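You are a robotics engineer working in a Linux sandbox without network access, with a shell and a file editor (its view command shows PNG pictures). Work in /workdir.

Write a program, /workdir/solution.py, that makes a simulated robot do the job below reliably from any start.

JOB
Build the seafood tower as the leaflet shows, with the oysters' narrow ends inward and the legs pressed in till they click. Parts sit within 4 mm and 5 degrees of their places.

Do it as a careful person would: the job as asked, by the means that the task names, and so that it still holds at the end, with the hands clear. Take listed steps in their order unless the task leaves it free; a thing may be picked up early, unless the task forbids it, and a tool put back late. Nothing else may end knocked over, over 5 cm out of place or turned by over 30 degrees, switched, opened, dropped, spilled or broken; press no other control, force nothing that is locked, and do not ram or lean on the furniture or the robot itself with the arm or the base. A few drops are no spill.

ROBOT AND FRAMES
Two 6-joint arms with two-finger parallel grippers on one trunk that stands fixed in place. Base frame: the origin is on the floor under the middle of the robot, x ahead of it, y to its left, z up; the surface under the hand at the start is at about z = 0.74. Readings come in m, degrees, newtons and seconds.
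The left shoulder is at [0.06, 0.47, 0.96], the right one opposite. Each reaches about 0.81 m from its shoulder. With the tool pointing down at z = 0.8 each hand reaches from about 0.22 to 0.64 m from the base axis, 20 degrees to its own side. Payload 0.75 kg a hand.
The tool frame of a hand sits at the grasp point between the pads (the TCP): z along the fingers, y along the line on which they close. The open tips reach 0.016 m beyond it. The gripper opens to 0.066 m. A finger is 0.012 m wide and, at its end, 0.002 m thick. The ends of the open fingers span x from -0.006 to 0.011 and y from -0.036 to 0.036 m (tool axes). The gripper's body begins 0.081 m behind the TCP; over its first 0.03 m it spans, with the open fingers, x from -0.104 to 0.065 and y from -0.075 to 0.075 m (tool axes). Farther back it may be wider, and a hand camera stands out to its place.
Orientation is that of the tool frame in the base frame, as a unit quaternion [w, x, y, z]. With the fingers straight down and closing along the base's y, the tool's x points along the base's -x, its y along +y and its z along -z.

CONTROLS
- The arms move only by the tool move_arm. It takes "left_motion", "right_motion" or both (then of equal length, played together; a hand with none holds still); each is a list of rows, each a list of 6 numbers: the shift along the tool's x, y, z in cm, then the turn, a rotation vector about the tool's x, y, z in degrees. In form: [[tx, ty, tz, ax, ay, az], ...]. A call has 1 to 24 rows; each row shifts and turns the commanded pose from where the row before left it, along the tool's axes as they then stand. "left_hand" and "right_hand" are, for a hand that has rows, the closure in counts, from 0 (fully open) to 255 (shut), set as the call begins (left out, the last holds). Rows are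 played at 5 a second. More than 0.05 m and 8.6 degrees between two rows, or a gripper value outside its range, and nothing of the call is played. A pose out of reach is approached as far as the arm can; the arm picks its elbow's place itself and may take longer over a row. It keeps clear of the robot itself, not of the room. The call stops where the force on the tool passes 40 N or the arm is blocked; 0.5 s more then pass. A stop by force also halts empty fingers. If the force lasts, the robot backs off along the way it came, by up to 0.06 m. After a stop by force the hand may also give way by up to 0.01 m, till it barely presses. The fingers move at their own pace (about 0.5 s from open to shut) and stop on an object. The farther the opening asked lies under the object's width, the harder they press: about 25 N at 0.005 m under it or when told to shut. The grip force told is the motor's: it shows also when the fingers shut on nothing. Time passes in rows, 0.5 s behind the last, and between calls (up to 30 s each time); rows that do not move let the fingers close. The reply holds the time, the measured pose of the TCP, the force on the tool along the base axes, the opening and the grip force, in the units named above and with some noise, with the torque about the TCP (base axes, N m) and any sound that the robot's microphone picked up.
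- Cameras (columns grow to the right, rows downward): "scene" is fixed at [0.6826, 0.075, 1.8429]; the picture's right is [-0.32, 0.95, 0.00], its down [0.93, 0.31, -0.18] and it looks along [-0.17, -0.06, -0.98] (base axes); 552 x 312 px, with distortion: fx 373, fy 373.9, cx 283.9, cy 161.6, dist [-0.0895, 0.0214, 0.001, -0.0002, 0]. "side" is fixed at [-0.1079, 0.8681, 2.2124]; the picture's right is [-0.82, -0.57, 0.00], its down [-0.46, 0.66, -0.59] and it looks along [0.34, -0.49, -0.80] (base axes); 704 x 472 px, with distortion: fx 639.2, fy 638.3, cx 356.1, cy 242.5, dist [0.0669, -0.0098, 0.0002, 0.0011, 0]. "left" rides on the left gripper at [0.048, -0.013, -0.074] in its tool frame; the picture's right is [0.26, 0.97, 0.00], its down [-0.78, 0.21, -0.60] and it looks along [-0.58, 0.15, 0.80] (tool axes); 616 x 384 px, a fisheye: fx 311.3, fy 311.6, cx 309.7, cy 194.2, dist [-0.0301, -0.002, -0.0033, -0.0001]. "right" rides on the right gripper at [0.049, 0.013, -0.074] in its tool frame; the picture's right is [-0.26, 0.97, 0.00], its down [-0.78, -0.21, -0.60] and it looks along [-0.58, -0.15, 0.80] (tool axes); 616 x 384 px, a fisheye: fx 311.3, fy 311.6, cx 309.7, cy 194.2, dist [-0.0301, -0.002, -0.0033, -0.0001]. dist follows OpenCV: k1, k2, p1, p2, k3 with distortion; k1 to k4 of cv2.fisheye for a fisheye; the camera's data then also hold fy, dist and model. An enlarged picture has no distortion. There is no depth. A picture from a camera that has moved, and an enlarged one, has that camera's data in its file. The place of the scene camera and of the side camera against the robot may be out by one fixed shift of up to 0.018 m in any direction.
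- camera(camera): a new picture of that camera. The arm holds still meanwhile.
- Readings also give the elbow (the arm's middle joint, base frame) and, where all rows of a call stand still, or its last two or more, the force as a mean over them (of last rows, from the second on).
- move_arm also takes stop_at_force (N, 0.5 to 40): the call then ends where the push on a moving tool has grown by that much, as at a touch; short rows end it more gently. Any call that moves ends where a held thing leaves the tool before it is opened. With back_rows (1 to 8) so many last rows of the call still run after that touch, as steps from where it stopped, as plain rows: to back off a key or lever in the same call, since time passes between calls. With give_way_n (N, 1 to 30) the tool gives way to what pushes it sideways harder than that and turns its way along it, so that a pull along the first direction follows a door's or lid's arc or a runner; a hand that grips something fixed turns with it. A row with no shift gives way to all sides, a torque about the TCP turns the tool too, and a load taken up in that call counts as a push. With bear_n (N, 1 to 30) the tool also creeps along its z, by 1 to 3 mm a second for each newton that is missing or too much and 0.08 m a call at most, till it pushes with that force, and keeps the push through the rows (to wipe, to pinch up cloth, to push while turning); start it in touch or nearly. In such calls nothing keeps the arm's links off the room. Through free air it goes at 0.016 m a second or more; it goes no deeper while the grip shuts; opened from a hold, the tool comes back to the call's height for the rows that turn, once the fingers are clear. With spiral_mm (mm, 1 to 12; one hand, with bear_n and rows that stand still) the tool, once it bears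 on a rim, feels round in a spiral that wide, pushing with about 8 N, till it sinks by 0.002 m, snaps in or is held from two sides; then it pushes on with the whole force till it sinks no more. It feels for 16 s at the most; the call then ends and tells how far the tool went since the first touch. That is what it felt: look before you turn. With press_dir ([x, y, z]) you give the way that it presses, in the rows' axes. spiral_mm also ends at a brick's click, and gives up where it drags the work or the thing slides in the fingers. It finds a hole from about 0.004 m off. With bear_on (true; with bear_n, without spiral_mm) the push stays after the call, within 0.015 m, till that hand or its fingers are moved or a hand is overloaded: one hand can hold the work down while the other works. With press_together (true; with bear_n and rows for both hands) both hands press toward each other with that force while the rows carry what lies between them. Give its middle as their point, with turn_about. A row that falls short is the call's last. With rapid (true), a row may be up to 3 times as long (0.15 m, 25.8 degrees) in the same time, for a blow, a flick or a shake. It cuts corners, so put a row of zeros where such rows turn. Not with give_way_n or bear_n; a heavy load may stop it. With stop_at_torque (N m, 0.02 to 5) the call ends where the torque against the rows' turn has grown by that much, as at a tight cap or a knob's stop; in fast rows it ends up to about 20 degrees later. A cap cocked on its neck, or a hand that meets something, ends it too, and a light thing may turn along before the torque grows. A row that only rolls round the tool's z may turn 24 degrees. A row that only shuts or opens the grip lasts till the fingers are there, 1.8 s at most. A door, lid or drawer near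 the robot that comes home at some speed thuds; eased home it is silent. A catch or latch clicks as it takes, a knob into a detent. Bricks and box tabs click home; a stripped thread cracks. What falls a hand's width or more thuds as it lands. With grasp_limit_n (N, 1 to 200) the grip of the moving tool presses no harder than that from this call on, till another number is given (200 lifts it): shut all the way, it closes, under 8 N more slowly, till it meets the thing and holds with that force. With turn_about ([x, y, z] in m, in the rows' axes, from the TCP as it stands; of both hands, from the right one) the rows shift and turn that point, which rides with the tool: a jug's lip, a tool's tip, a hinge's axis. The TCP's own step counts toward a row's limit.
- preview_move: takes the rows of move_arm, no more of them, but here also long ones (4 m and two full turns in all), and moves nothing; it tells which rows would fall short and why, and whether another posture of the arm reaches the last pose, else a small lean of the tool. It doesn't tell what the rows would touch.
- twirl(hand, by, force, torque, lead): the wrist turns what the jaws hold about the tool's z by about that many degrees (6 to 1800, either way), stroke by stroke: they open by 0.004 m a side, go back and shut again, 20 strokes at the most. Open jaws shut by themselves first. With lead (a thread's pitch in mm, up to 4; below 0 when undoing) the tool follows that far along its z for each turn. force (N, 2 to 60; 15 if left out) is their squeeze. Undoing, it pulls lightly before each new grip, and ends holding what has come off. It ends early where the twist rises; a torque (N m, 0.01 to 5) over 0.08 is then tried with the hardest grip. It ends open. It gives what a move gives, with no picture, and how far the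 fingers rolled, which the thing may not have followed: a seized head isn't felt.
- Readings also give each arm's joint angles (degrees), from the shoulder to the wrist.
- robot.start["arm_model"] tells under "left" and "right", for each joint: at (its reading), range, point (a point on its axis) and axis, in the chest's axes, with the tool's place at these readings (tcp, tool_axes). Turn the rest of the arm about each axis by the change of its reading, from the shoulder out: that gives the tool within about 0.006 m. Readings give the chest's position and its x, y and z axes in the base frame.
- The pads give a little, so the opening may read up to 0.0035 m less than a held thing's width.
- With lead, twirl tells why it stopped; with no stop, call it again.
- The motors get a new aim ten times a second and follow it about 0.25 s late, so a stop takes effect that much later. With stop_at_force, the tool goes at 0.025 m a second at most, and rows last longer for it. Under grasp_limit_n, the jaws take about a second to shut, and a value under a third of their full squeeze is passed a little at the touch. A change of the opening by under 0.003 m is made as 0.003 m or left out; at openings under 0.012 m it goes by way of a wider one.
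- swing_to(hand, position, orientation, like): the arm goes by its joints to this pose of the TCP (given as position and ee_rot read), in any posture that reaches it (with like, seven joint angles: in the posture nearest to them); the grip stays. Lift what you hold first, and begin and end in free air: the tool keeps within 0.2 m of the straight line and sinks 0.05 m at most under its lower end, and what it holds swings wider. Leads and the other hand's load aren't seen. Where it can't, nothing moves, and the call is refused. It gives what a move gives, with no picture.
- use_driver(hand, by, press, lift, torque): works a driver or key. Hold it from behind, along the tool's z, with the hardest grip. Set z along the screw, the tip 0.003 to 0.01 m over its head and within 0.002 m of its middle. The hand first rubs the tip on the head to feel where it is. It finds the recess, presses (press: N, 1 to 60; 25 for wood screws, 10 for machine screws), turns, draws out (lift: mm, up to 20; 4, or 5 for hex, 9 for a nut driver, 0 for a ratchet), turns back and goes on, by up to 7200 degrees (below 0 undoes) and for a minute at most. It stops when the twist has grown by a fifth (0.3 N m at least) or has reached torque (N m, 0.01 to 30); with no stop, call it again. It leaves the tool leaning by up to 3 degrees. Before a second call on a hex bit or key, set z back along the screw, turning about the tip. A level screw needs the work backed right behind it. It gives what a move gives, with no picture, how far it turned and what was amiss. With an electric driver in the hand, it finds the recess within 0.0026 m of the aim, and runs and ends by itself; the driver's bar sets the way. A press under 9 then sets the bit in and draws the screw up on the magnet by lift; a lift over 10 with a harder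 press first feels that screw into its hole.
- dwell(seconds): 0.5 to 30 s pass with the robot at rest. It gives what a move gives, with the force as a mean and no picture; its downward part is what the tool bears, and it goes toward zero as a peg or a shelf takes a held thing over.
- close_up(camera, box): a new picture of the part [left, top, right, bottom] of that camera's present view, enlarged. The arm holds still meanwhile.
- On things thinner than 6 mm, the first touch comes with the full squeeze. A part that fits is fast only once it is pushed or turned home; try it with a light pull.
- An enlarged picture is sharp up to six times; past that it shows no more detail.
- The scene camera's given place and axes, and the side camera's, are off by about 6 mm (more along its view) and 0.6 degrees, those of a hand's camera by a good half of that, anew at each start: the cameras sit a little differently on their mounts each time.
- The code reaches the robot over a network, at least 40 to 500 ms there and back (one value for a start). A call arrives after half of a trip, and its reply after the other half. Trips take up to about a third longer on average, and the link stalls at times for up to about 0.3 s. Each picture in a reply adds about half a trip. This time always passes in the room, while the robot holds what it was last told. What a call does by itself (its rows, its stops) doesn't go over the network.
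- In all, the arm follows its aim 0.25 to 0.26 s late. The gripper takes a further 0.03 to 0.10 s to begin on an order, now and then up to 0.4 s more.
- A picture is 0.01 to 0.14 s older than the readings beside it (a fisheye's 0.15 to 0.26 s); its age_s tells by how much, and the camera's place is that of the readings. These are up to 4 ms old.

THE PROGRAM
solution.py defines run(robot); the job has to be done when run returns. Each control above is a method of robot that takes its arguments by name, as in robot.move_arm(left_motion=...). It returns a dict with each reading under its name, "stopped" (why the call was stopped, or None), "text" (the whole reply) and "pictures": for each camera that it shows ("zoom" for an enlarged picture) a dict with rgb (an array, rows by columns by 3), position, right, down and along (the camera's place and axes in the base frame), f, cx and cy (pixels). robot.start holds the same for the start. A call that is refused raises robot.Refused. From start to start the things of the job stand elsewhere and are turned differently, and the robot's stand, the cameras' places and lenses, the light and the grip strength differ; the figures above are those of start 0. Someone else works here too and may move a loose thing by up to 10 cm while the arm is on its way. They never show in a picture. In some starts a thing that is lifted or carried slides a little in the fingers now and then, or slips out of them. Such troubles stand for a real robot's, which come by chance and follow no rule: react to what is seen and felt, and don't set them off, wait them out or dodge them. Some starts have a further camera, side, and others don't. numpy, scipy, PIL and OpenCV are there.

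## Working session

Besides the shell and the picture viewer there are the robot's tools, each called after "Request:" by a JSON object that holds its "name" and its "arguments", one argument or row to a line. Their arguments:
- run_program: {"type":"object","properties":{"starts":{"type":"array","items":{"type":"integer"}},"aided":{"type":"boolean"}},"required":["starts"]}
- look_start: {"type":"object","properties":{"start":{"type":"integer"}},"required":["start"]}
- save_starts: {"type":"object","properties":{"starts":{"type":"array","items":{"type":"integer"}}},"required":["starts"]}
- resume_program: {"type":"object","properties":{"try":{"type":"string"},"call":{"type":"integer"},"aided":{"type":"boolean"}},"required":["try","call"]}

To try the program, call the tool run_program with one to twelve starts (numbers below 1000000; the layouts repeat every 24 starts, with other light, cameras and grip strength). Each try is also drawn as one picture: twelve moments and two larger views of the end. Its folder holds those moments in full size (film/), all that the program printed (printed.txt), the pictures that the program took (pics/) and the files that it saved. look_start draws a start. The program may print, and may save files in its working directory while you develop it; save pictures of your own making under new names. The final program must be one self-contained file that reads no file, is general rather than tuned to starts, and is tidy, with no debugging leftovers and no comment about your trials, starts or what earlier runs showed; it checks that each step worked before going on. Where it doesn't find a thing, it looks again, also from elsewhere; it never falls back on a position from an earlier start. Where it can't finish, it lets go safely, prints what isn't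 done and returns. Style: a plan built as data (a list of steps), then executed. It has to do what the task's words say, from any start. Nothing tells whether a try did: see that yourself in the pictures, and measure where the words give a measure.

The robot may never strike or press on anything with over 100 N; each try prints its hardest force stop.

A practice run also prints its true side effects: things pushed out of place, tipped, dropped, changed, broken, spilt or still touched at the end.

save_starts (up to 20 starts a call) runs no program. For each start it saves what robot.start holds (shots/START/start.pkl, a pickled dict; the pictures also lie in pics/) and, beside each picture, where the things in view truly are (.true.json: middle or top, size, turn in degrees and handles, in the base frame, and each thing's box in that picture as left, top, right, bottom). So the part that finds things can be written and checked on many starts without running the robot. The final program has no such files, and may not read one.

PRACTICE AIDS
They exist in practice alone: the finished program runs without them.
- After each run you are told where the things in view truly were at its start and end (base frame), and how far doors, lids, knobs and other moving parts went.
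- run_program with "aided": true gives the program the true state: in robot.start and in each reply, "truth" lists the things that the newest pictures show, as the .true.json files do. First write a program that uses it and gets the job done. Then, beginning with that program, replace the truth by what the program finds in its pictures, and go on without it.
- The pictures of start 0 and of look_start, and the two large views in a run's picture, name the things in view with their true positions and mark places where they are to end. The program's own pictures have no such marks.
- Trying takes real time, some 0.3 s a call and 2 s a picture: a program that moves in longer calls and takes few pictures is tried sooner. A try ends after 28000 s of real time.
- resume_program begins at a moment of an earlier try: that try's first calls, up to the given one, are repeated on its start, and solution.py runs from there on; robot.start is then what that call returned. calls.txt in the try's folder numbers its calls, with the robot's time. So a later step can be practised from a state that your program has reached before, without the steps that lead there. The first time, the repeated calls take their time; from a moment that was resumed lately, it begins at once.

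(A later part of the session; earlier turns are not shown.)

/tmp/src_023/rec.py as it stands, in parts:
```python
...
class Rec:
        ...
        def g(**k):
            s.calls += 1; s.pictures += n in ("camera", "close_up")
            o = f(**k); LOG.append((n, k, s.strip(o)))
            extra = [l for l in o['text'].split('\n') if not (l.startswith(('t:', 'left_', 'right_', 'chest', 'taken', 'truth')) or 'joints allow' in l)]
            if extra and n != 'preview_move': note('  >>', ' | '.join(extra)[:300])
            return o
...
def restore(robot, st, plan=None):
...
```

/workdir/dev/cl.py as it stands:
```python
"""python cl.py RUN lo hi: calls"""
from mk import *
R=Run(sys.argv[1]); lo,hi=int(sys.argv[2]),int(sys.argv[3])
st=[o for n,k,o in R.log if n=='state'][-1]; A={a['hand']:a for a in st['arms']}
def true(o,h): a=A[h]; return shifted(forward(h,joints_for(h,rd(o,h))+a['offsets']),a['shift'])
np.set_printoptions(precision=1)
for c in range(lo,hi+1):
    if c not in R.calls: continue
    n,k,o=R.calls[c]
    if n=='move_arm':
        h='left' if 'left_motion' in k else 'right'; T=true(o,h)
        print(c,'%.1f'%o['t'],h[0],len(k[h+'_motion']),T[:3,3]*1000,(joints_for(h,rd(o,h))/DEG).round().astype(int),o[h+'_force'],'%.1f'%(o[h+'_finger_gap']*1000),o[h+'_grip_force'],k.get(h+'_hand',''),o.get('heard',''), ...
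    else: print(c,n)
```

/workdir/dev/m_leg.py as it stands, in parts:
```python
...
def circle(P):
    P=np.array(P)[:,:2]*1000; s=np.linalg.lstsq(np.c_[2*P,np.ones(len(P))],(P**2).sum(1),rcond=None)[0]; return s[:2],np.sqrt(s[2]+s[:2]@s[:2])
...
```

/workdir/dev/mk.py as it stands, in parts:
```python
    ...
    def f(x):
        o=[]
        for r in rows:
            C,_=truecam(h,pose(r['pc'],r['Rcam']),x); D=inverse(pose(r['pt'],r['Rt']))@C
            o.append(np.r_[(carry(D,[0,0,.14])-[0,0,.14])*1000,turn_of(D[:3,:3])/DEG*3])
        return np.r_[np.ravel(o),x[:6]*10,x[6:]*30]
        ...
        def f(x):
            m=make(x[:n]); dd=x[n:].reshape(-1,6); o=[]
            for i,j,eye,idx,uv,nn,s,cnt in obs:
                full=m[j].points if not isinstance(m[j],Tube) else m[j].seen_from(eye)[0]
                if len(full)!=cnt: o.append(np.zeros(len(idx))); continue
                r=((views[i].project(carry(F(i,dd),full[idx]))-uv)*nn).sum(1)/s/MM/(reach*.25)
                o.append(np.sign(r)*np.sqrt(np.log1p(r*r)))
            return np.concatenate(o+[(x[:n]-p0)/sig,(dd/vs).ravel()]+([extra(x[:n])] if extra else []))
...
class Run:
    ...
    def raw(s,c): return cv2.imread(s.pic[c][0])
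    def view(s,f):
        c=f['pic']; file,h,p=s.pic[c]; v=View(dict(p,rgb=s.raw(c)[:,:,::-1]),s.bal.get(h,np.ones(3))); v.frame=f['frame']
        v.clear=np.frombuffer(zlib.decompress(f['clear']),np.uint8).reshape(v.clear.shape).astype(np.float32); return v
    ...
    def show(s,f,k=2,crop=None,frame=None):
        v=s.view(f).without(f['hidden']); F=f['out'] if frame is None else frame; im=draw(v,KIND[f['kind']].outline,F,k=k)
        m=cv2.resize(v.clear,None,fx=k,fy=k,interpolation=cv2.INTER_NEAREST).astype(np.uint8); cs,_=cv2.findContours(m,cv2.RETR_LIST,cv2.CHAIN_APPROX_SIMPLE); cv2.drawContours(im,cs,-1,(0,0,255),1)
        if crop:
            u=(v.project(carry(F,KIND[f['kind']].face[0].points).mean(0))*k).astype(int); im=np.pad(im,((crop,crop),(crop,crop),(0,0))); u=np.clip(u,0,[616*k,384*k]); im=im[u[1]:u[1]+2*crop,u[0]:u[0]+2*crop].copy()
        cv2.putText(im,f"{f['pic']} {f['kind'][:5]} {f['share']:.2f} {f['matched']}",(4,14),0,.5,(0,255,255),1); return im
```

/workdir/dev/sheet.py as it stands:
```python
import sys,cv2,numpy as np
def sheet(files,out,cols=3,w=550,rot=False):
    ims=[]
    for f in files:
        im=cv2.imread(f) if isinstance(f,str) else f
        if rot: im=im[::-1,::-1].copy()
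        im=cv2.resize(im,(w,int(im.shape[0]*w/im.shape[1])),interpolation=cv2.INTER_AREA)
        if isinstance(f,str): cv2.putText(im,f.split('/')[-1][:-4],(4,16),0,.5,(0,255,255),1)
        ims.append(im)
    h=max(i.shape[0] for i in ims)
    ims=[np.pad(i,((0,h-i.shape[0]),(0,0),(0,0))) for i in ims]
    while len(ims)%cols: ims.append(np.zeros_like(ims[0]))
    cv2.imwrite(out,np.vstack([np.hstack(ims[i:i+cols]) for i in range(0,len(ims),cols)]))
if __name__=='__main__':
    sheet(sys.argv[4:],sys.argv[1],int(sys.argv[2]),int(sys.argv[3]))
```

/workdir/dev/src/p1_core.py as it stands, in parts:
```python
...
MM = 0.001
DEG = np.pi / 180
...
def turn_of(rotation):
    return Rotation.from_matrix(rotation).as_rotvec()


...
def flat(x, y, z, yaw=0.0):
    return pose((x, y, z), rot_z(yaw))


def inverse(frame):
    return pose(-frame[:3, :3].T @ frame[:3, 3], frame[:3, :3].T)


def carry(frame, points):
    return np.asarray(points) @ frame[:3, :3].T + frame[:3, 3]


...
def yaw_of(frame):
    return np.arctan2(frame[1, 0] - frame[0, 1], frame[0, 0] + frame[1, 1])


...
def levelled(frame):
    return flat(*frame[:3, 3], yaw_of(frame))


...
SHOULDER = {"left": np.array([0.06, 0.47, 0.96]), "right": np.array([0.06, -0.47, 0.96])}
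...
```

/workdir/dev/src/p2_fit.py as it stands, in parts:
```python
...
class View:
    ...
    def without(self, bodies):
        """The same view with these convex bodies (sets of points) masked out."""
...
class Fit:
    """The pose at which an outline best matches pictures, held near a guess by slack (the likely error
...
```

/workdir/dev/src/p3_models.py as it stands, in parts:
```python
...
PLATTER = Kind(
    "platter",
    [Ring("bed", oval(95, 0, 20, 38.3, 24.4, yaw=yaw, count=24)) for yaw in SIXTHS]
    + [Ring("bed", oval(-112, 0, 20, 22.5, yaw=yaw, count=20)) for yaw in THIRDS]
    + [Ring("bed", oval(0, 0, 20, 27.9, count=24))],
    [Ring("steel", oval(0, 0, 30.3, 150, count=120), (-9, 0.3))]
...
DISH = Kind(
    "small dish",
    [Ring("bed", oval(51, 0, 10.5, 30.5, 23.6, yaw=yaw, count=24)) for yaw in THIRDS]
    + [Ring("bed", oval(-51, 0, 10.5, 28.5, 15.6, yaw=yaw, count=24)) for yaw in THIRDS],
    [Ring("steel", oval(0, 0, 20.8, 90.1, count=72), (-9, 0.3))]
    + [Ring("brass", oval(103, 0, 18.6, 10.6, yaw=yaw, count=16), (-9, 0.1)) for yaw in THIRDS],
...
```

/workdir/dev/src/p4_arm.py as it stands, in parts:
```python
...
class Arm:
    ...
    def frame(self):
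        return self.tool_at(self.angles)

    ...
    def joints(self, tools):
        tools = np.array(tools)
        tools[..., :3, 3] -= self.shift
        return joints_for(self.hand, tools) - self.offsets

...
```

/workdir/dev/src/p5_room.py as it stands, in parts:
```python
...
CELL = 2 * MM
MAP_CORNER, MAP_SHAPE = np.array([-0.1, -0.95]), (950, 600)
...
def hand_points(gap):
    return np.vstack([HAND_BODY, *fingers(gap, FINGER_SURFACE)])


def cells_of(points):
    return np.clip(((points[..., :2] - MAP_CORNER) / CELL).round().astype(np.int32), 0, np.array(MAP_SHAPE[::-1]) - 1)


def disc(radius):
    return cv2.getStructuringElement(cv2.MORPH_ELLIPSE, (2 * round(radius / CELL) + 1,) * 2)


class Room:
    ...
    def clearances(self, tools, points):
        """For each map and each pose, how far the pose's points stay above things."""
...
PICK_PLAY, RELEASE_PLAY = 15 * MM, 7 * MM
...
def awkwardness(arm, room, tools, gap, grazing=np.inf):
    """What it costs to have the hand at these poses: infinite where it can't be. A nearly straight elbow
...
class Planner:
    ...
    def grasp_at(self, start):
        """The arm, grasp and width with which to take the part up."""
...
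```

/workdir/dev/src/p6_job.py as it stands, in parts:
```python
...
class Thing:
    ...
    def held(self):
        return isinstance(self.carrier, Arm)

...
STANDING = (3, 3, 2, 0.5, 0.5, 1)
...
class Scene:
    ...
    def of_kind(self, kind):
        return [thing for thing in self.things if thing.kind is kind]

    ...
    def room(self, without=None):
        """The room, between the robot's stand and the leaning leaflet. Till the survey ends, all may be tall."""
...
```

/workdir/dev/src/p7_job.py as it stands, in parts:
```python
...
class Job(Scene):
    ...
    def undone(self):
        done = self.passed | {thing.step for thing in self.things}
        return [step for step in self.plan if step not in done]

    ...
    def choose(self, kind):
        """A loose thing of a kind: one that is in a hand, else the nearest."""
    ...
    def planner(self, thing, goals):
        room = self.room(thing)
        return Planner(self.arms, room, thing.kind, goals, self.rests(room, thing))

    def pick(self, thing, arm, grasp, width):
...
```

```bash
cd /workdir/dev; export OMP_NUM_THREADS=1; cat > pick.py <<'E'
"""python pick.py RUN:pic:kindprefix ... [k]: chosen fits drawn"""
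from mk import *
ims=[]; runs={}
for a in sys.argv[1:]:
    r,c,*k=a.split(':'); R=runs.setdefault(r,None) or Run(r); runs[r]=R; c=int(c)
    fs=[f for f in R.fits if f['pic']==c and (not k or f['kind'].startswith(k[0]))]
    im=R.show(fs[0],k=2) if fs else cv2.resize(R.raw(c),None,fx=2,fy=2)
    ims.append(im)
sheet(ims,'/workdir/viz/a.png',2,800)
E
python pick.py 024_start37:669:sm 024_start37:593:sm 024_start26:707:mu 024_start26:608:sm 024_start35:594:mu 024_start35:709:mu; python cl.py 024_start35 592 603
```

```text
592 1210.1 l 10 [254.5  18.3 812.4] [-69  28 103  14  29 -37] [-0.3, -0.7, -1.3] 33.8 0.1   
593 1215.1 l 21 [326.8 437.9 982.9] [ -5 -14 121  -1  73  -6] [0.7, 1.0, 0.1] 33.8 0.1   
594 1218.8 r 15 [ 290.  -171.4  880.9] [ 51  15 106  -1  63 -34] [-1.4, -2.8, 0.2] 40.0 0.0   
595 1222.3 r 14 [266.9   5.3 811. ] [ 65  46  67  -1  71 -72] [-0.9, -2.6, -0.8] 40.0 0.0   
596 camera
597 1224.8 r 7 [262.4  13.7 784.6] [ 66  48  67  -1  67 -72] [0.5, 0.2, -0.4] 40.0 0.0   
598 1226.9 r 7 [261.9  13.1 770.9] [ 66  49  68  -1  65 -72] [0.1, -1.3, -0.7] 40.0 0.0   
599 1229.0 r 7 [263.4  16.  765.5] [ 66  50  67  -1  64 -72] [0.6, 1.5, 0.2] 40.0 0.1   
600 1231.2 r 7 [263.2  15.6 765.5] [ 66  50  67  -1  64 -72] [-1.0, -1.6, 2.9] 40.3 1.1   
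601 1233.3 r 7 [263.1  15.  765.8] [ 66  50  67  -1  65 -72] [-0.7, -1.8, 4.0] 40.0 0.6   
602 1234.2 r 1 [263.   15.  765.8] [ 66  50  67  -1  65 -72] [-1.0, -2.0, 3.2] 40.3 0.1 93  
603 1236.9 r 10 [261.8  12.3 813. ] [ 66  46  65  -1  72 -72] [0.4, -0.2, -0.5] 43.1 0.1   Traceback (most recent call last):
  File "/workdir/dev/pick.py", line 7, in <module>
    im=R.show(fs[0],k=2) if fs else cv2.resize(R.raw(c),None,fx=2,fy=2)
                                               ~~~~~^^^
  File "/workdir/dev/mk.py", line 88, in raw
    def raw(s,c): return cv2.imread(s.pic[c][0])
                                    ~~~~~^^^
KeyError: 594
```

```bash
cd /workdir/dev; export OMP_NUM_THREADS=1; python nv.py 024_start35 707 724; python pick.py 024_start37:669:sm 024_start37:593:sm 024_start26:707:mu 024_start26:608:sm 024_start35:596:mu 024_start35:711:mu
```

```text
 sm65 mu100 =mu1.8/-0
707 mussel L 10 -15 60 177 mu100 pick1.5 G0 !!721 the fingers did not get round the mussel
721 mussel L 14 -15 64 183 mu2/1@723 !!723 the mussel was not where it had been
723 mussel L 40 0 85 202Traceback (most recent call last):
  File "/workdir/dev/pick.py", line 7, in <module>
    im=R.show(fs[0],k=2) if fs else cv2.resize(R.raw(c),None,fx=2,fy=2)
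                                               ~~~~~^^^
  File "/workdir/dev/mk.py", line 88, in raw
    def raw(s,c): return cv2.imread(s.pic[c][0])
                                    ~~~~~^^^
KeyError: 711
```

```bash
cd /workdir/dev; export OMP_NUM_THREADS=1; sed -i 's/c=int(c)$/c=min(R.pic,key=lambda p:abs(p-int(c)))/' pick.py; python pick.py 024_start37:669:sm 024_start37:593:sm 024_start26:707:mu 024_start26:608:sm 024_start35:596:mu 024_start35:711:mu; python cl.py 024_start35 707 723
```

```text
707 camera
708 1458.5 r 13 [ 381.4 -310.   979. ] [27  5 99 -1 78 72] [4.1, 2.4, 0.9] 34.7 0.0   
709 1461.8 r 13 [ 327.8 -438.7  991.2] [  7 -12 116   0  78   5] [-0.1, 0.1, 0.6] 34.7 0.1   
710 1466.9 l 22 [662.7 271.9 822.9] [-15  57  44  -8  61 -97] [1.6, -0.1, -0.6] 34.1 0.1   
711 1468.0 l 1 [662.7 271.4 823. ] [-15  57  44  -8  61 -97] [2.1, -0.7, 0.1] 42.2 0.0 93  
712 camera
713 1470.4 l 7 [670.4 259.4 785.2] [-16  64  38  -8  61 -98] [5.2, -1.9, -0.3] 42.2 0.0   
714 1472.5 l 7 [669.7 261.7 786.2] [-16  63  39  -8  60 -98] [-4.5, 1.7, 0.6] 42.2 0.0   
715 1474.6 l 7 [672.8 260.1 767.2] [-16  67  36  -8  60 -98] [8.1, -2.1, -1.4] 42.2 0.0   
716 1476.7 l 7 [675.9 256.  763.4] [-16  69  32  -8  61 -98] [8.8, -2.7, -1.5] 42.2 0.1   
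717 1478.8 l 7 [675.7 255.5 766.4] [-16  69  32  -8  62 -98] [-2.8, 0.7, -0.9] 42.2 0.0   
718 1482.3 l 1 [679.1 254.4 774.5] [-16  69  31  -8  62 -98] [4.2, -0.3, 0.9] 0.0 3.8 255  
719 1483.2 l 1 [679.  254.5 774.4] [-16  68  31  -8  62 -98] [4.1, -0.9, -0.9] 0.0 3.6   
720 1484.5 l 1 [676.4 255.2 767.4] [-16  69  32  -8  61 -98] [0.7, -0.2, -1.5] 42.5 0.1 93  
721 1487.2 l 10 [662.5 267.4 823.6] [-15  57  44  -8  61 -97] [-2.4, 1.3, 0.3] 42.5 0.0   
722 1491.1 l 7 [664.3 272.  814.3] [-13  58  46 -15  59 -92] [3.6, -1.4, 0.0] 42.5 0.0   
723 camera
```

View /workdir/viz/a.png

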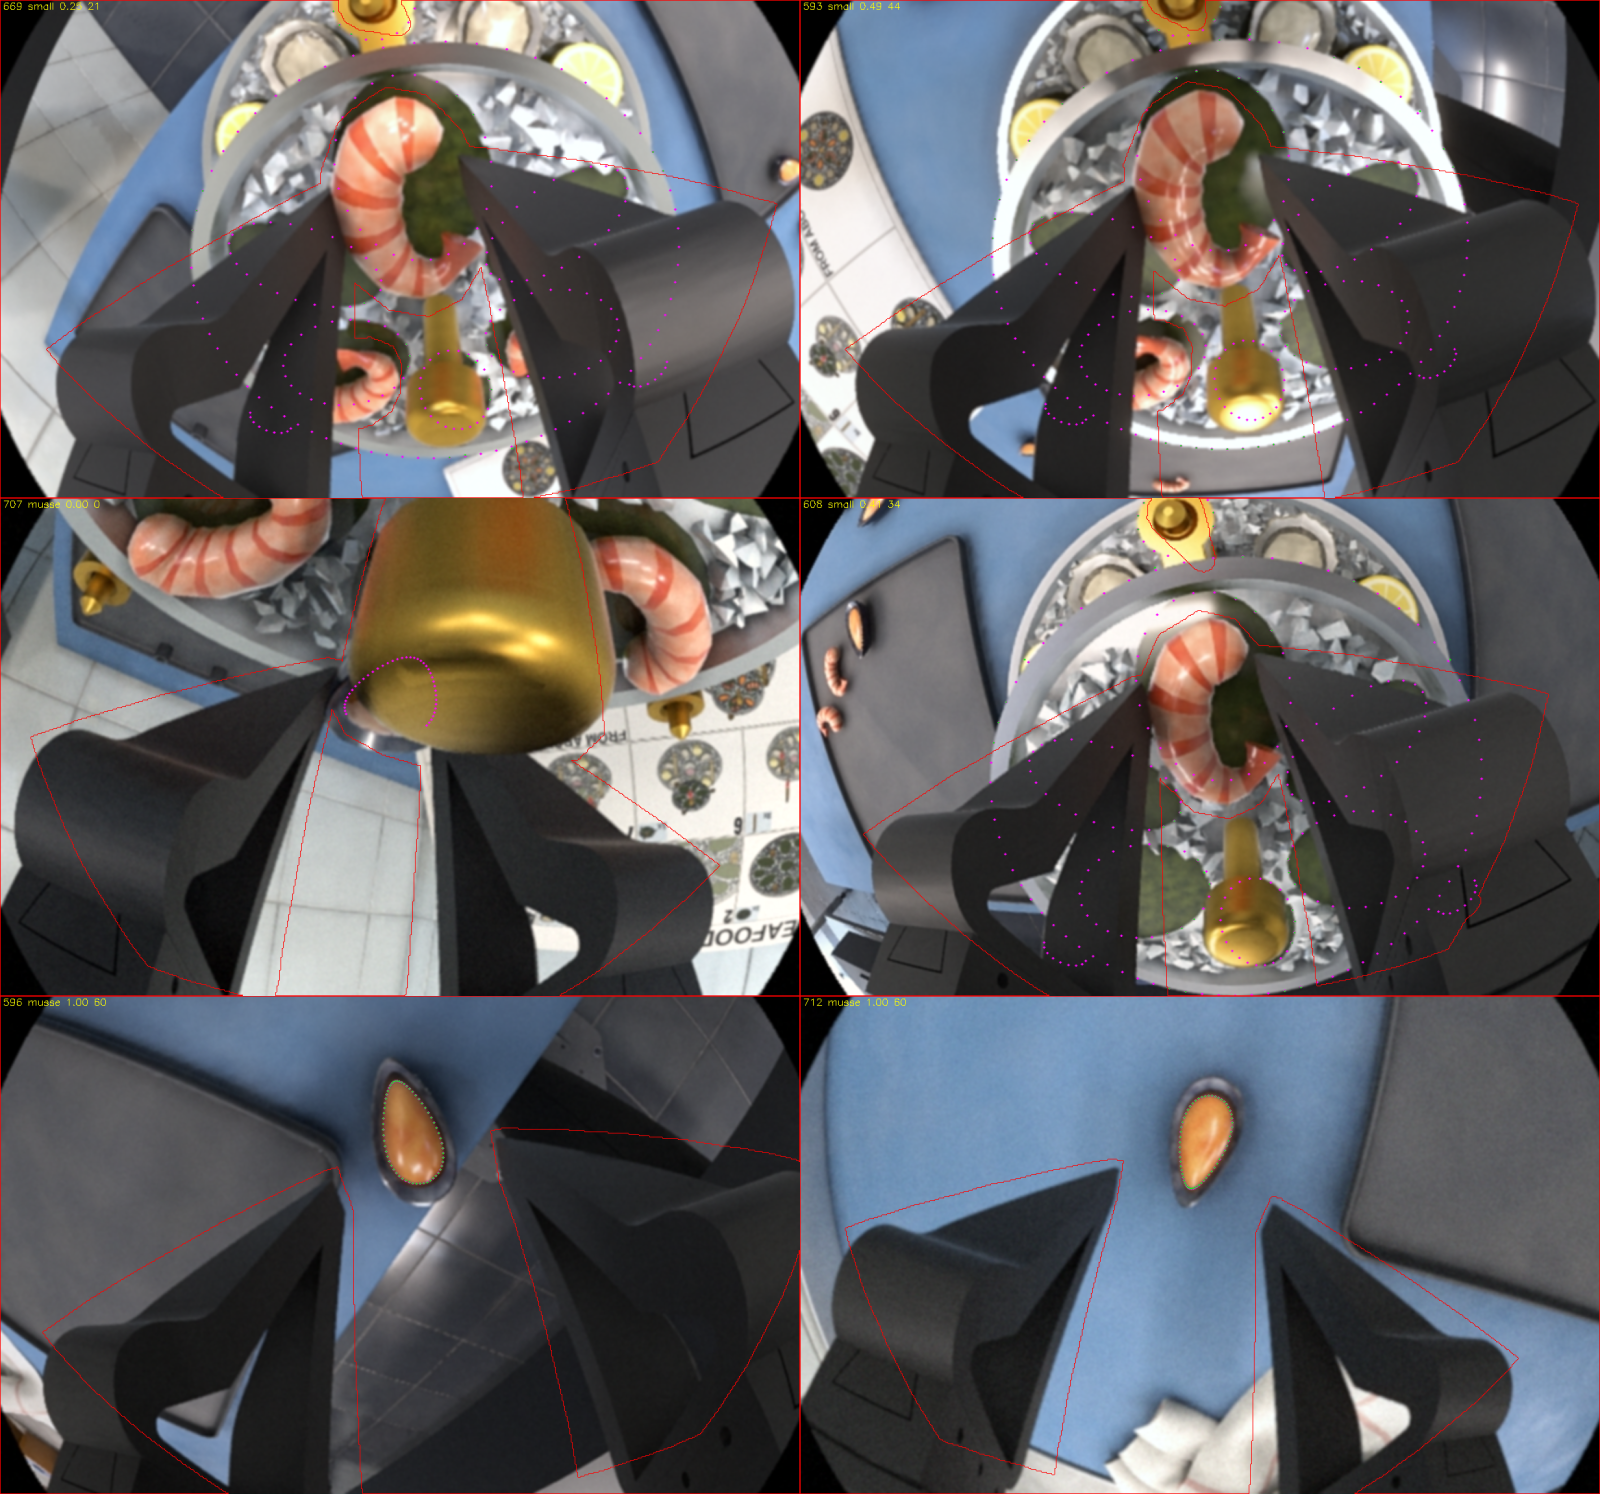

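```bash
cd /workdir/dev; export OMP_NUM_THREADS=1; python cl.py 024_start35 603 650 | grep -v camera | cut -c1-100 | awk 'NR%1==0' | sed -n '3,8p;28,44p'; python nv.py 024_start37 618 672 | cut -c1-700; python nv.py 024_start37 530 546 | cut -c1-400;  python cl.py 024_start37 532 542
```

```text
606 1241.5 r 7 [260.9  13.3 781.6] [ 66  49  67  -1  67 -72] [-0.6, -0.2, -0.8] 43.1 0.2   
607 1243.6 r 7 [262.3  14.  769.9] [ 66  50  67  -1  66 -72] [0.7, -1.8, -0.1] 43.1 0.0   
608 1245.7 r 7 [263.1  15.2 765.7] [ 66  50  67  -1  65 -72] [0.0, -1.6, 3.0] 42.8 0.1   
609 1247.8 r 7 [263.2  15.7 765.6] [ 66  50  67  -1  64 -72] [0.1, 2.4, 7.0] 42.5 0.1   
610 1249.9 r 7 [263.1  15.5 765.5] [ 66  50  67  -1  64 -72] [0.7, 0.5, 6.3] 42.8 0.2   
611 1250.8 r 1 [263.1  15.5 765.5] [ 66  50  67  -1  64 -72] [0.3, 0.7, 6.4] 42.8 0.1 93  
634 1293.8 r 7 [262.8  11.1 781.9] [ 66  48  67  -1  67 -72] [-0.5, 0.0, 0.0] 43.1 0.1   
635 1295.9 r 7 [262.5  12.4 768. ] [ 66  50  67  -1  66 -72] [-1.3, -0.6, -0.2] 43.1 0.0   
636 1298.0 r 7 [263.8  14.8 765.5] [ 66  50  67  -1  65 -72] [0.3, -0.1, 4.4] 42.8 0.0   
637 1300.1 r 7 [263.7  15.  765.6] [ 66  50  67  -1  65 -72] [-0.2, -1.9, 2.7] 43.1 0.1   
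638 1302.2 r 7 [264.   15.4 765.7] [ 66  50  67  -1  65 -72] [-1.1, -3.2, 5.3] 42.8 0.0   
639 1303.1 r 1 [264.   15.5 765.7] [ 66  50  67  -1  65 -72] [-0.3, -2.5, 5.4] 42.8 0.1 93  
640 1305.8 r 10 [261.9  12.3 812.2] [ 66  46  66  -1  71 -72] [-1.0, -3.0, -0.7] 43.1 0.1   
641 1308.1 r 7 [262.3  14.5 815.3] [ 66  46  66  -1  70 -72] [1.3, 1.6, -0.5] 43.1 0.2   
643 1310.5 r 7 [261.6  10.  784.7] [ 66  48  68  -1  67 -72] [0.2, -1.4, -0.3] 43.1 0.0   
644 1312.7 r 7 [260.4  10.4 768.6] [ 66  50  68  -1  65 -72] [-0.2, -2.3, -0.7] 43.1 0.0   
645 1314.8 r 7 [261.6  12.5 762.8] [ 66  50  67  -1  65 -72] [0.5, -0.1, 0.1] 42.8 0.2   
646 1316.8 r 7 [261.8  12.6 761.3] [ 66  50  68  -1  64 -72] [0.8, 0.8, 0.7] 42.8 0.1   
647 1319.0 r 1 [261.8  12.6 761.3] [ 66  50  68  -1  64 -72] [1.3, 2.3, 0.3] 25.7 8.0 255  
648 1319.8 r 1 [261.8  12.5 761.3] [ 66  50  68  -1  64 -72] [1.2, 2.1, 0.0] 25.7 8.5   
649 1322.3 r 9 [261.8  11.5 787.3] [ 66  48  67  -1  68 -72] [-1.7, -4.2, -1.0] 25.7 8.0   
618 prawn R 5 0 3 4 pr96 pick1.4 G31 pr100 H[-1 0 0] [0 1 -1] >REST75 pr90 H[0 0 0] [-1 1 0] >REST75 place1.2 [1 1.4 -0.1]
637 prawn R 5 0 4 5 pr85 pick1.3 G31 pr88 H[0 1 0] [0 1 1] >REST76 pr88 H[0 0 0] [-1 0 0] >REST76 place0.9 [0.2 -0.2 -0.1]
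655 prawn R 5 0 3 4 pr96 pick0.7 G31 pr90 H[0 -1 1] [-1 1 0] >16 pr85 H[0 0 0] [0 2 0] >0 sm25/21@669 !!672 the small dish did not show where it should
530 prawn R -10 0 4 6 pr96 pick9.2 G47 !!542 the fingers did not get round the prawn
542 prawn R -10 0 4 7 pr96
532 1123.2 l 17 [328.5 439.  984.9] [ -8 -14 119   1  73  -8] [0.1, 1.0, -0.3] 38.9 0.1   
533 1128.0 r 20 [318.5  56.5 807.7] [66 53 54 -8 68 65] [0.8, 1.4, -0.9] 65.9 0.0   
534 1129.1 r 1 [319.1  57.3 807.7] [66 53 54 -8 68 65] [1.9, 3.1, 0.2] 46.8 0.1 73  
535 camera
536 1131.5 r 7 [319.3  67.6 783. ] [66 57 51 -7 67 64] [-1.9, -3.5, -0.7] 46.8 0.1   
537 1133.7 r 7 [323.5  67.1 768.4] [65 59 50 -7 65 64] [-1.3, -2.0, -0.2] 46.8 0.1   
538 1135.8 r 7 [326.2  71.5 768.3] [65 60 49 -7 65 64] [-1.8, -2.3, 3.8] 46.8 0.5   
539 1137.9 r 7 [326.3  71.5 768.3] [65 59 49 -7 65 64] [-2.6, -5.5, 3.4] 47.2 1.0   
540 1140.1 r 7 [326.3  71.3 768.2] [65 59 50 -7 64 64] [-1.8, -3.2, 5.1] 47.2 0.8   
541 1141.0 r 1 [326.3  71.3 768.2] [65 59 49 -7 65 64] [-3.4, -4.1, 4.4] 47.2 0.4 73  
542 1143.8 r 10 [319.   64.7 809.7] [66 54 51 -6 69 64] [0.8, 2.0, -0.7] 46.8 0.1   
```

```bash
cd /workdir/dev; export OMP_NUM_THREADS=1; python pick.py 024_start35:644:mu 024_start37:534:pr 024_start37:546:pr 024_start35:592:mu;  python - <<'E'
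import json
d=json.load(open('/workdir/shots/0/pics/000_scene.true.json')) if __import__('os').path.exists('/workdir/shots/0/pics/000_scene.true.json') else None
print(json.dumps(d)[:1800])
E
```

```text
{"time_s": 0.0, "things": [{"name": "large ice platter", "centre": [0.528, -0.055, 0.76], "size": [0.3, 0.3, 0.04], "yaw": -93.0, "tilt": 0, "foot_top_z": [0.74, 0.78], "box": [209, 119, 312, 220]}, {"name": "oyster", "centre": [0.367, 0.366, 0.755], "size": [0.075, 0.045, 0.022], "yaw": 63.0, "tilt": 0, "foot_top_z": [0.744, 0.766], "box": [403, 154, 424, 175]}, {"name": "oyster", "centre": [0.376, 0.269, 0.755], "size": [0.075, 0.045, 0.022], "yaw": -8.0, "tilt": 0, "foot_top_z": [0.744, 0.766], "box": [371, 159, 387, 168]}, {"name": "oyster", "centre": [0.374, 0.186, 0.755], "size": [0.075, 0.045, 0.022], "yaw": 2.0, "tilt": 0, "foot_top_z": [0.744, 0.766], "box": [345, 134, 362, 159]}, {"name": "oyster", "centre": [0.47, 0.349, 0.755], "size": [0.075, 0.045, 0.022], "yaw": -5.0, "tilt": 0, "foot_top_z": [0.744, 0.766], "box": [388, 183, 406, 207]}, {"name": "oyster", "centre": [0.468, 0.266, 0.755], "size": [0.075, 0.045, 0.022], "yaw": 7.0, "tilt": 0, "foot_top_z": [0.744, 0.766], "box": [363, 172, 379, 198]}, {"name": "oyster", "centre": [0.466, 0.183, 0.755], "size": [0.075, 0.045, 0.022], "yaw": -4.0, "tilt": 0, "foot_top_z": [0.744, 0.766], "box": [335, 163, 352, 188]}, {"name": "lemon half", "centre": [0.4, -0.275, 0.755], "size": [0.046, 0.046, 0.023], "yaw": -97.0, "tilt": 0, "foot_top_z": [0.744, 0.767], "box": [198, 99, 214, 113]}, {"name": "lemon half", "centre": [0.392, -0.341, 0.755], "size": [0.046, 0.046, 0.023], "yaw": -97.0, "tilt": 0, "foot_top_z": [0.744, 0.767], "box": [180, 90, 194, 105]}, {"name": "lemon half", "centre": [0.384, -0.406, 0.755],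 "size": [0.046, 0.046, 0.023], "yaw": -97.0, "tilt": 0, "foot_top_z": [0.744, 0.767], "box": [162, 81, 177, 96]}, {"name": "sauce pot", "centre": [0.376, -0.472, 0.761], "size": [0.05, 0.05, 0.034], "yaw
```

View /workdir/viz/a.png

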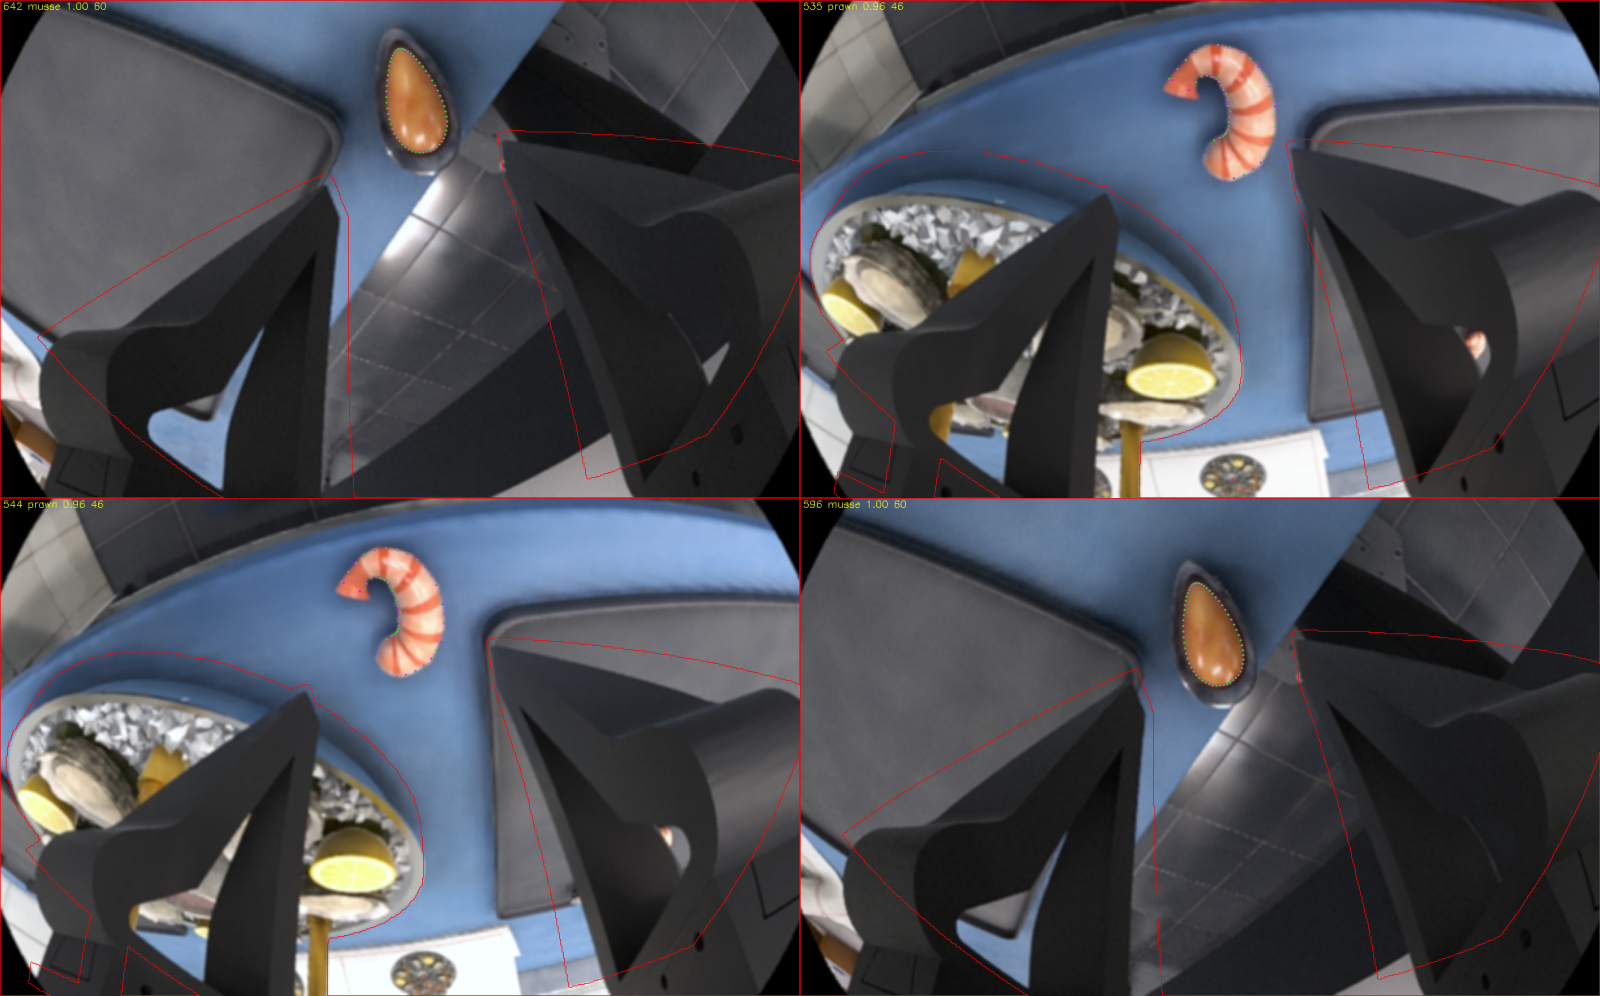

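```bash
cd /workdir/dev; export OMP_NUM_THREADS=1; cat > v_bare.py <<'E'
from mk import *
ims=[]
for r in sys.argv[1:]:
    L=pickle.load(open(glob.glob(f'/workdir/runs/{r}')[0]+'/log.pkl','rb')); st=[o for n,k,o in L if n=='state' and k=='ready'][0]
    bare=np.unpackbits(np.frombuffer(zlib.decompress(st['bare']),np.uint8))[:MAP_SHAPE[0]*MAP_SHAPE[1]].reshape(MAP_SHAPE)
    b=cv2.morphologyEx(bare,cv2.MORPH_CLOSE,disc(4*MM)); d=cv2.distanceTransform(b,cv2.DIST_L2,5)*2
    im=np.zeros((*MAP_SHAPE,3),np.uint8); im[b>0]=(120,60,0); im[d>30]=(0,120,120); im[d>36]=(0,200,200); im[d>42]=(0,255,0)
    for k,l,c,*_ in st['things']:
        for body in globals()[k].solids: cv2.polylines(im,[cv2.convexHull(cells_of(carry(l,body)))],True,(255,255,255),1)
    for s in SHOULDER.values():
        for rr in (.55,.62,.68): cv2.circle(im,tuple(map(int,cells_of(s))),int(rr/CELL),(0,0,255),1)
    im=im[225:725,130:450]; ims.append(np.ascontiguousarray(im.transpose(1,0,2)[::-1,::-1]))
sheet(ims,'/workdir/viz/a.png',2,750)
E
python v_bare.py 023_start0 023_start1 024_start26 024_start35 024_start37 024_start47
```

```text
(no output)
```

View /workdir/viz/a.png

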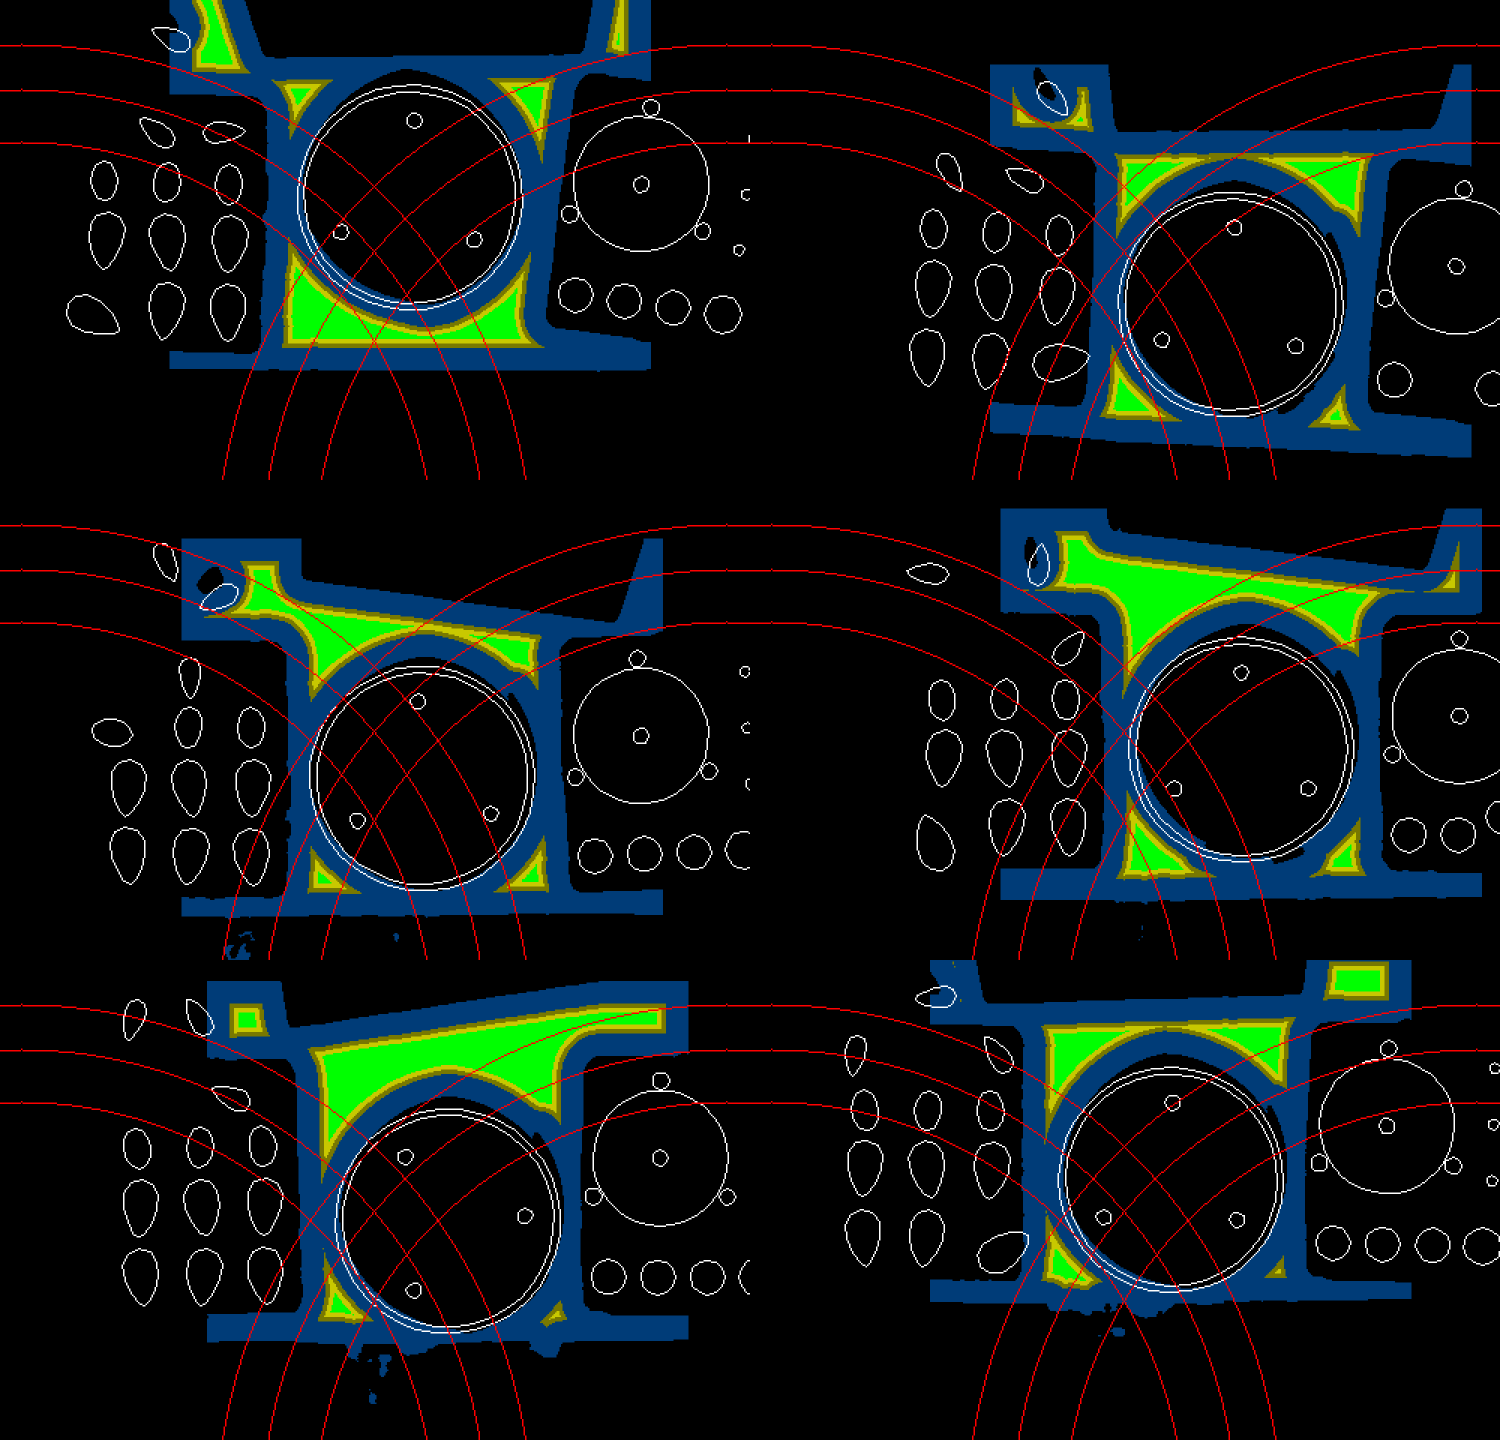

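```bash
cd /workdir/dev; export OMP_NUM_THREADS=1; cat >> mk.py <<'E'
class Fake: calls=0
def job_at(R,name):
    st=[o for n,k,o in R.log if n=='state' and str(k)==str(name)][0]
    return restore(Fake(),copy.deepcopy(st))
E
cat > t_a.py <<'E'
from mk import *
R=Run('024_start37'); job=job_at(R,618); step=job.undone()[0]; print(step)
thing=job.choose(step.kind); base=job.of_kind(step.base)[0]
pl=job.planner(thing,[base.frame@step.place]); arm,g,w=pl.grasp_at(levelled(thing.frame))
f=[f for f in R.fits if f['kind']=='prawn' and f['call']>618][1]; tool=f['frame']@inverse(arm.mount); held=inverse(tool)@f['out']
print(inverse(held)[:3,3]*1000,g[:3,3]*1000, turn_of((held@g)[:3,:3])/DEG)
for nm,gr,gap in (('plan',g,w+RELEASE_PLAY),('real',inverse(held),.031+RELEASE_PLAY)):
    T=pl.goals[0]@gr; print(nm,arm.joints(T)/DEG,pl.room.clearances(T,hand_points(round(gap,3)))*1000, awkwardness(arm,pl.room,T[None],gap,45))
E
python t_a.py
```

```text
lay prawn at 120 degrees on the small dish
[-2.68  0.9  16.38] [-2.98  1.34 17.7 ] [-0.38 -0.9   0.84]
plan [44.94 36.57 65.94  7.61 77.92 66.01] [2.96 0.96 0.96 0.96] [0.]
real [44.72 37.26 65.03  8.28 78.87 64.86] [ 1.5 -0.5 -0.5 -0.5] [76.]
```

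```bash
cd /workdir/dev; export OMP_NUM_THREADS=1; cat > t_a.py <<'E'
from mk import *
rng=np.random.default_rng(0)
for kind in (DISH,PLATTER):
  rows=[]
  for r in ['023_start0','024_start26','024_start35','024_start37','024_start47']:
    R=Run(r)
    for f in [f for f in R.fits if f['kind']==kind.name and tuple(f['slack'])==STANDING]:
        v=R.view(f).without(f['hidden']+([carry(f['guess'],kind.solids[1])] if kind is DISH else []))
        a=Fit([v],kind.outline,f['guess'],STANDING,6*MM); t=rng.uniform(0,6.3)
        b=Fit([v],kind.outline,f['guess']@flat(.02*np.cos(t),.02*np.sin(t),0,rng.uniform(-.3,.3)),STANDING,6*MM)
        d=inverse(f['guess'])@a.frame
        rows.append((f['share'],a.share,a.matched,b.share,b.matched,np.linalg.norm(d[:2,3])*1000,d[2,3]*1000,yaw_of(d)/DEG))
  rows=np.array(rows); print(kind.name,len(rows)); print(np.percentile(rows,[0,5,25,50,75,95,100],axis=0))
  print(rows[np.argsort(rows[:,1])[:8]])
E
python t_a.py
```

```text
small dish 47
[[ 0.25  0.28 16.    0.03  2.    0.05 -3.4  -0.29]
 [ 0.27  0.34 18.    0.04  3.    0.27 -0.56 -0.16]
 [ 0.48  0.59 35.5   0.06  4.    1.01 -0.22 -0.04]
 [ 0.6   0.68 47.    0.08  5.    1.26  0.04  0.  ]
 [ 0.68  0.75 61.5   0.1   7.5   1.62  0.29  0.07]
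 [ 0.89  0.89 82.7   0.17  9.    2.21  2.97  0.23]
 [ 0.95  0.95 98.    0.22 12.    2.94  4.05  0.26]]
[[ 0.25  0.28 16.    0.08  4.    1.52  0.1  -0.07]
 [ 0.27  0.34 18.    0.08  4.    1.26 -0.27  0.  ]
 [ 0.26  0.34 18.    0.05  3.    1.13 -0.48 -0.01]
 [ 0.27  0.34 17.    0.09  6.    1.72 -0.3  -0.02]
 [ 0.31  0.37 22.    0.09  4.    1.54 -0.06  0.03]
 [ 0.28  0.38 21.    0.07  4.    1.15  0.04  0.05]
 [ 0.32  0.38 21.    0.1   6.    1.69 -0.23  0.03]
 [ 0.29  0.41 24.    0.05  3.    1.16 -0.92  0.04]]
platter 175
[[  0.     0.     0.     0.     0.     0.    -2.98  -0.4 ]
 [  0.     0.     0.     0.     0.     0.    -1.48  -0.23]
 [  0.74   0.74  48.     0.04   3.     0.41  -0.65  -0.03]
 [  0.84   0.84  66.     0.08   6.     0.87  -0.16   0.02]
 [  0.9    0.9   87.     0.1    9.     1.54   0.05   0.16]
 [  0.97   0.96 124.3    0.15  15.     2.58   0.55   0.33]
 [  1.03   1.03 169.     0.31  30.     4.74   1.22   0.5 ]]
[[0. 0. 0. 0. 0. 0. 0. 0.]
 [0. 0. 0. 0. 0. 0. 0. 0.]
 [0. 0. 0. 0. 0. 0. 0. 0.]
 [0. 0. 0. 0. 0. 0. 0. 0.]
 [0. 0. 0. 0. 0. 0. 0. 0.]
 [0. 0. 0. 0. 0. 0. 0. 0.]
 [0. 0. 0. 0. 0. 0. 0. 0.]
 [0. 0. 0. 0. 0. 0. 0. 0.]]
```

```bash
cd /workdir/dev; export OMP_NUM_THREADS=1; for r in "183 191" "199 202" "285 291" "531 536" "863 868"; do python cl.py 024_start26 $r | cut -c1-150 | grep -v camera; echo; done; grep -h "left the tool" /workdir/runs/0*/printed.txt | wc -l;  grep -c "left the tool" /workdir/runs/0*/notes.txt | grep -v ":0"; python nv.py 024_start26 275 296 | cut -c1-600
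```

```text
183 393.6 l 7 [302.5 243.8 767.2] [-45  23 122  19  36 129] [0.9, -0.3, -1.2] 59.7 0.0   
184 395.6 l 1 [301.4 244.4 767.4] [-45  23 122  19  36 129] [0.3, 0.2, -0.3] 43.5 9.1 255  
185 396.4 l 1 [301.4 244.3 767.4] [-45  23 122  19  36 129] [0.1, 0.5, -0.1] 43.5 9.1   
186 398.2 l 9 [300.8 244.8 796.3] [-45  19 122  17  41 131] [1.1, 0.3, -2.2] 36.0 0.0   stopped in row 7 (left hand): the held thing left the tool; th
187 dwell
188 400.9 l 1 [301.3 244.9 796.5] [-45  18 122  17  41 131] [0.2, 0.0, 1.0] 33.0 0.0 128  
189 404.4 l 14 [309.8 244.3 866.6] [-43  15 111  12  64  55] [-0.4, 0.7, -2.3] 33.0 0.1   
190 407.8 l 14 [287.4 228.8 919.5] [-42  15 100   2  84   2] [-0.2, 1.6, -1.1] 33.0 0.0   

199 425.6 l 1 [315.4 236.3 766.8] [-44  24 121  20  34 141] [0.2, 0.0, 0.4] 43.5 8.6 255  
200 426.4 l 1 [315.4 236.3 766.8] [-44  24 121  20  34 141] [-1.2, 0.1, -0.4] 43.5 8.1   
201 428.0 l 9 [315.6 236.3 796. ] [-44  19 121  18  38 144] [1.0, 0.1, -2.5] 37.0 0.0   stopped in row 7 (left hand): the held thing left the tool; th
202 dwell

285 598.3 r 7 [310.5 -13.6 780.4] [ 61  52  62  -1  65 -87] [0.5, 0.5, -0.8] 60.0 0.0   
286 600.1 r 1 [309.9 -15.2 779.8] [ 61  52  62  -1  65 -88] [0.7, 2.1, 3.0] 49.5 9.8 255  
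287 600.9 r 1 [309.9 -15.2 779.8] [ 61  52  62  -1  65 -88] [1.7, 2.2, 1.3] 49.5 10.1   
288 602.3 r 9 [309.1 -16.5 802.4] [ 61  49  61  -1  68 -88] [1.5, 0.5, -2.6] 43.5 9.2   stopped in row 4 (right hand): the held thing left the tool; t
289 dwell
290 606.0 r 7 [309.2 -17.3 804.1] [ 61  48  63  -1  66 -87] [2.3, 3.7, -0.3] 43.5 8.8   

531 1049.8 r 1 [ 460.8 -354.7  803.9] [18 34 91 -1 58  5] [-1.2, -0.4, -0.2] 21.3 32.9 255  
532 1050.6 r 1 [ 460.8 -354.7  803.9] [18 34 91 -1 58  5] [-1.1, -0.4, 1.4] 21.3 33.2   
533 1053.0 r 9 [ 457.1 -355.6  824.9] [18 31 91 -1 62  5] [1.1, -0.1, -5.8] 21.3 32.5   
535 1054.8 r 18 [ 459.5 -355.5  959. ] [18 22 79 -1 82  5] [0.5, 0.4, -1.2] 0.0 25.5   stopped in row 5 (right hand): the held thing left the tool; th
536 dwell

863 1699.1 l 1 [539.3 236.3 766.4] [-15  43  91 -52  29  88] [1.0, -0.6, -0.1] 25.7 6.3   
864 1701.5 l 9 [539.7 236.1 795.4] [-15  39  92 -48  31  84] [1.9, 0.1, -0.8] 25.7 6.1   
866 1703.7 l 14 [536.5 236.4 967.7] [-15  23  82 -30  52  60] [-0.2, -1.1, -2.0] 12.3 0.0   stopped in row 7 (left hand): the held thing left the tool
867 dwell
868 1706.3 l 1 [536.7 236.7 967.7] [-15  23  82 -30  51  59] [-0.2, 0.2, -0.3] 33.0 0.0 128  

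9
/workdir/runs/022_start9/notes.txt:2
/workdir/runs/023_start0/notes.txt:6
/workdir/runs/024_start26/notes.txt:10
 pl75 oy83 =oy2.9/0 =oy2.9/0
275 oyster R 0 0 6 12 oy88 pick0.9 G50 !!288 the right arm stopped in row 4 (right hand): the held thing left the tool; the commanded p >0 oy37/31@291 H[4 2 -13] [2 -12 -1] >9 oy65 H[0 1 -1] [3 -1 1] >0 pl84
```

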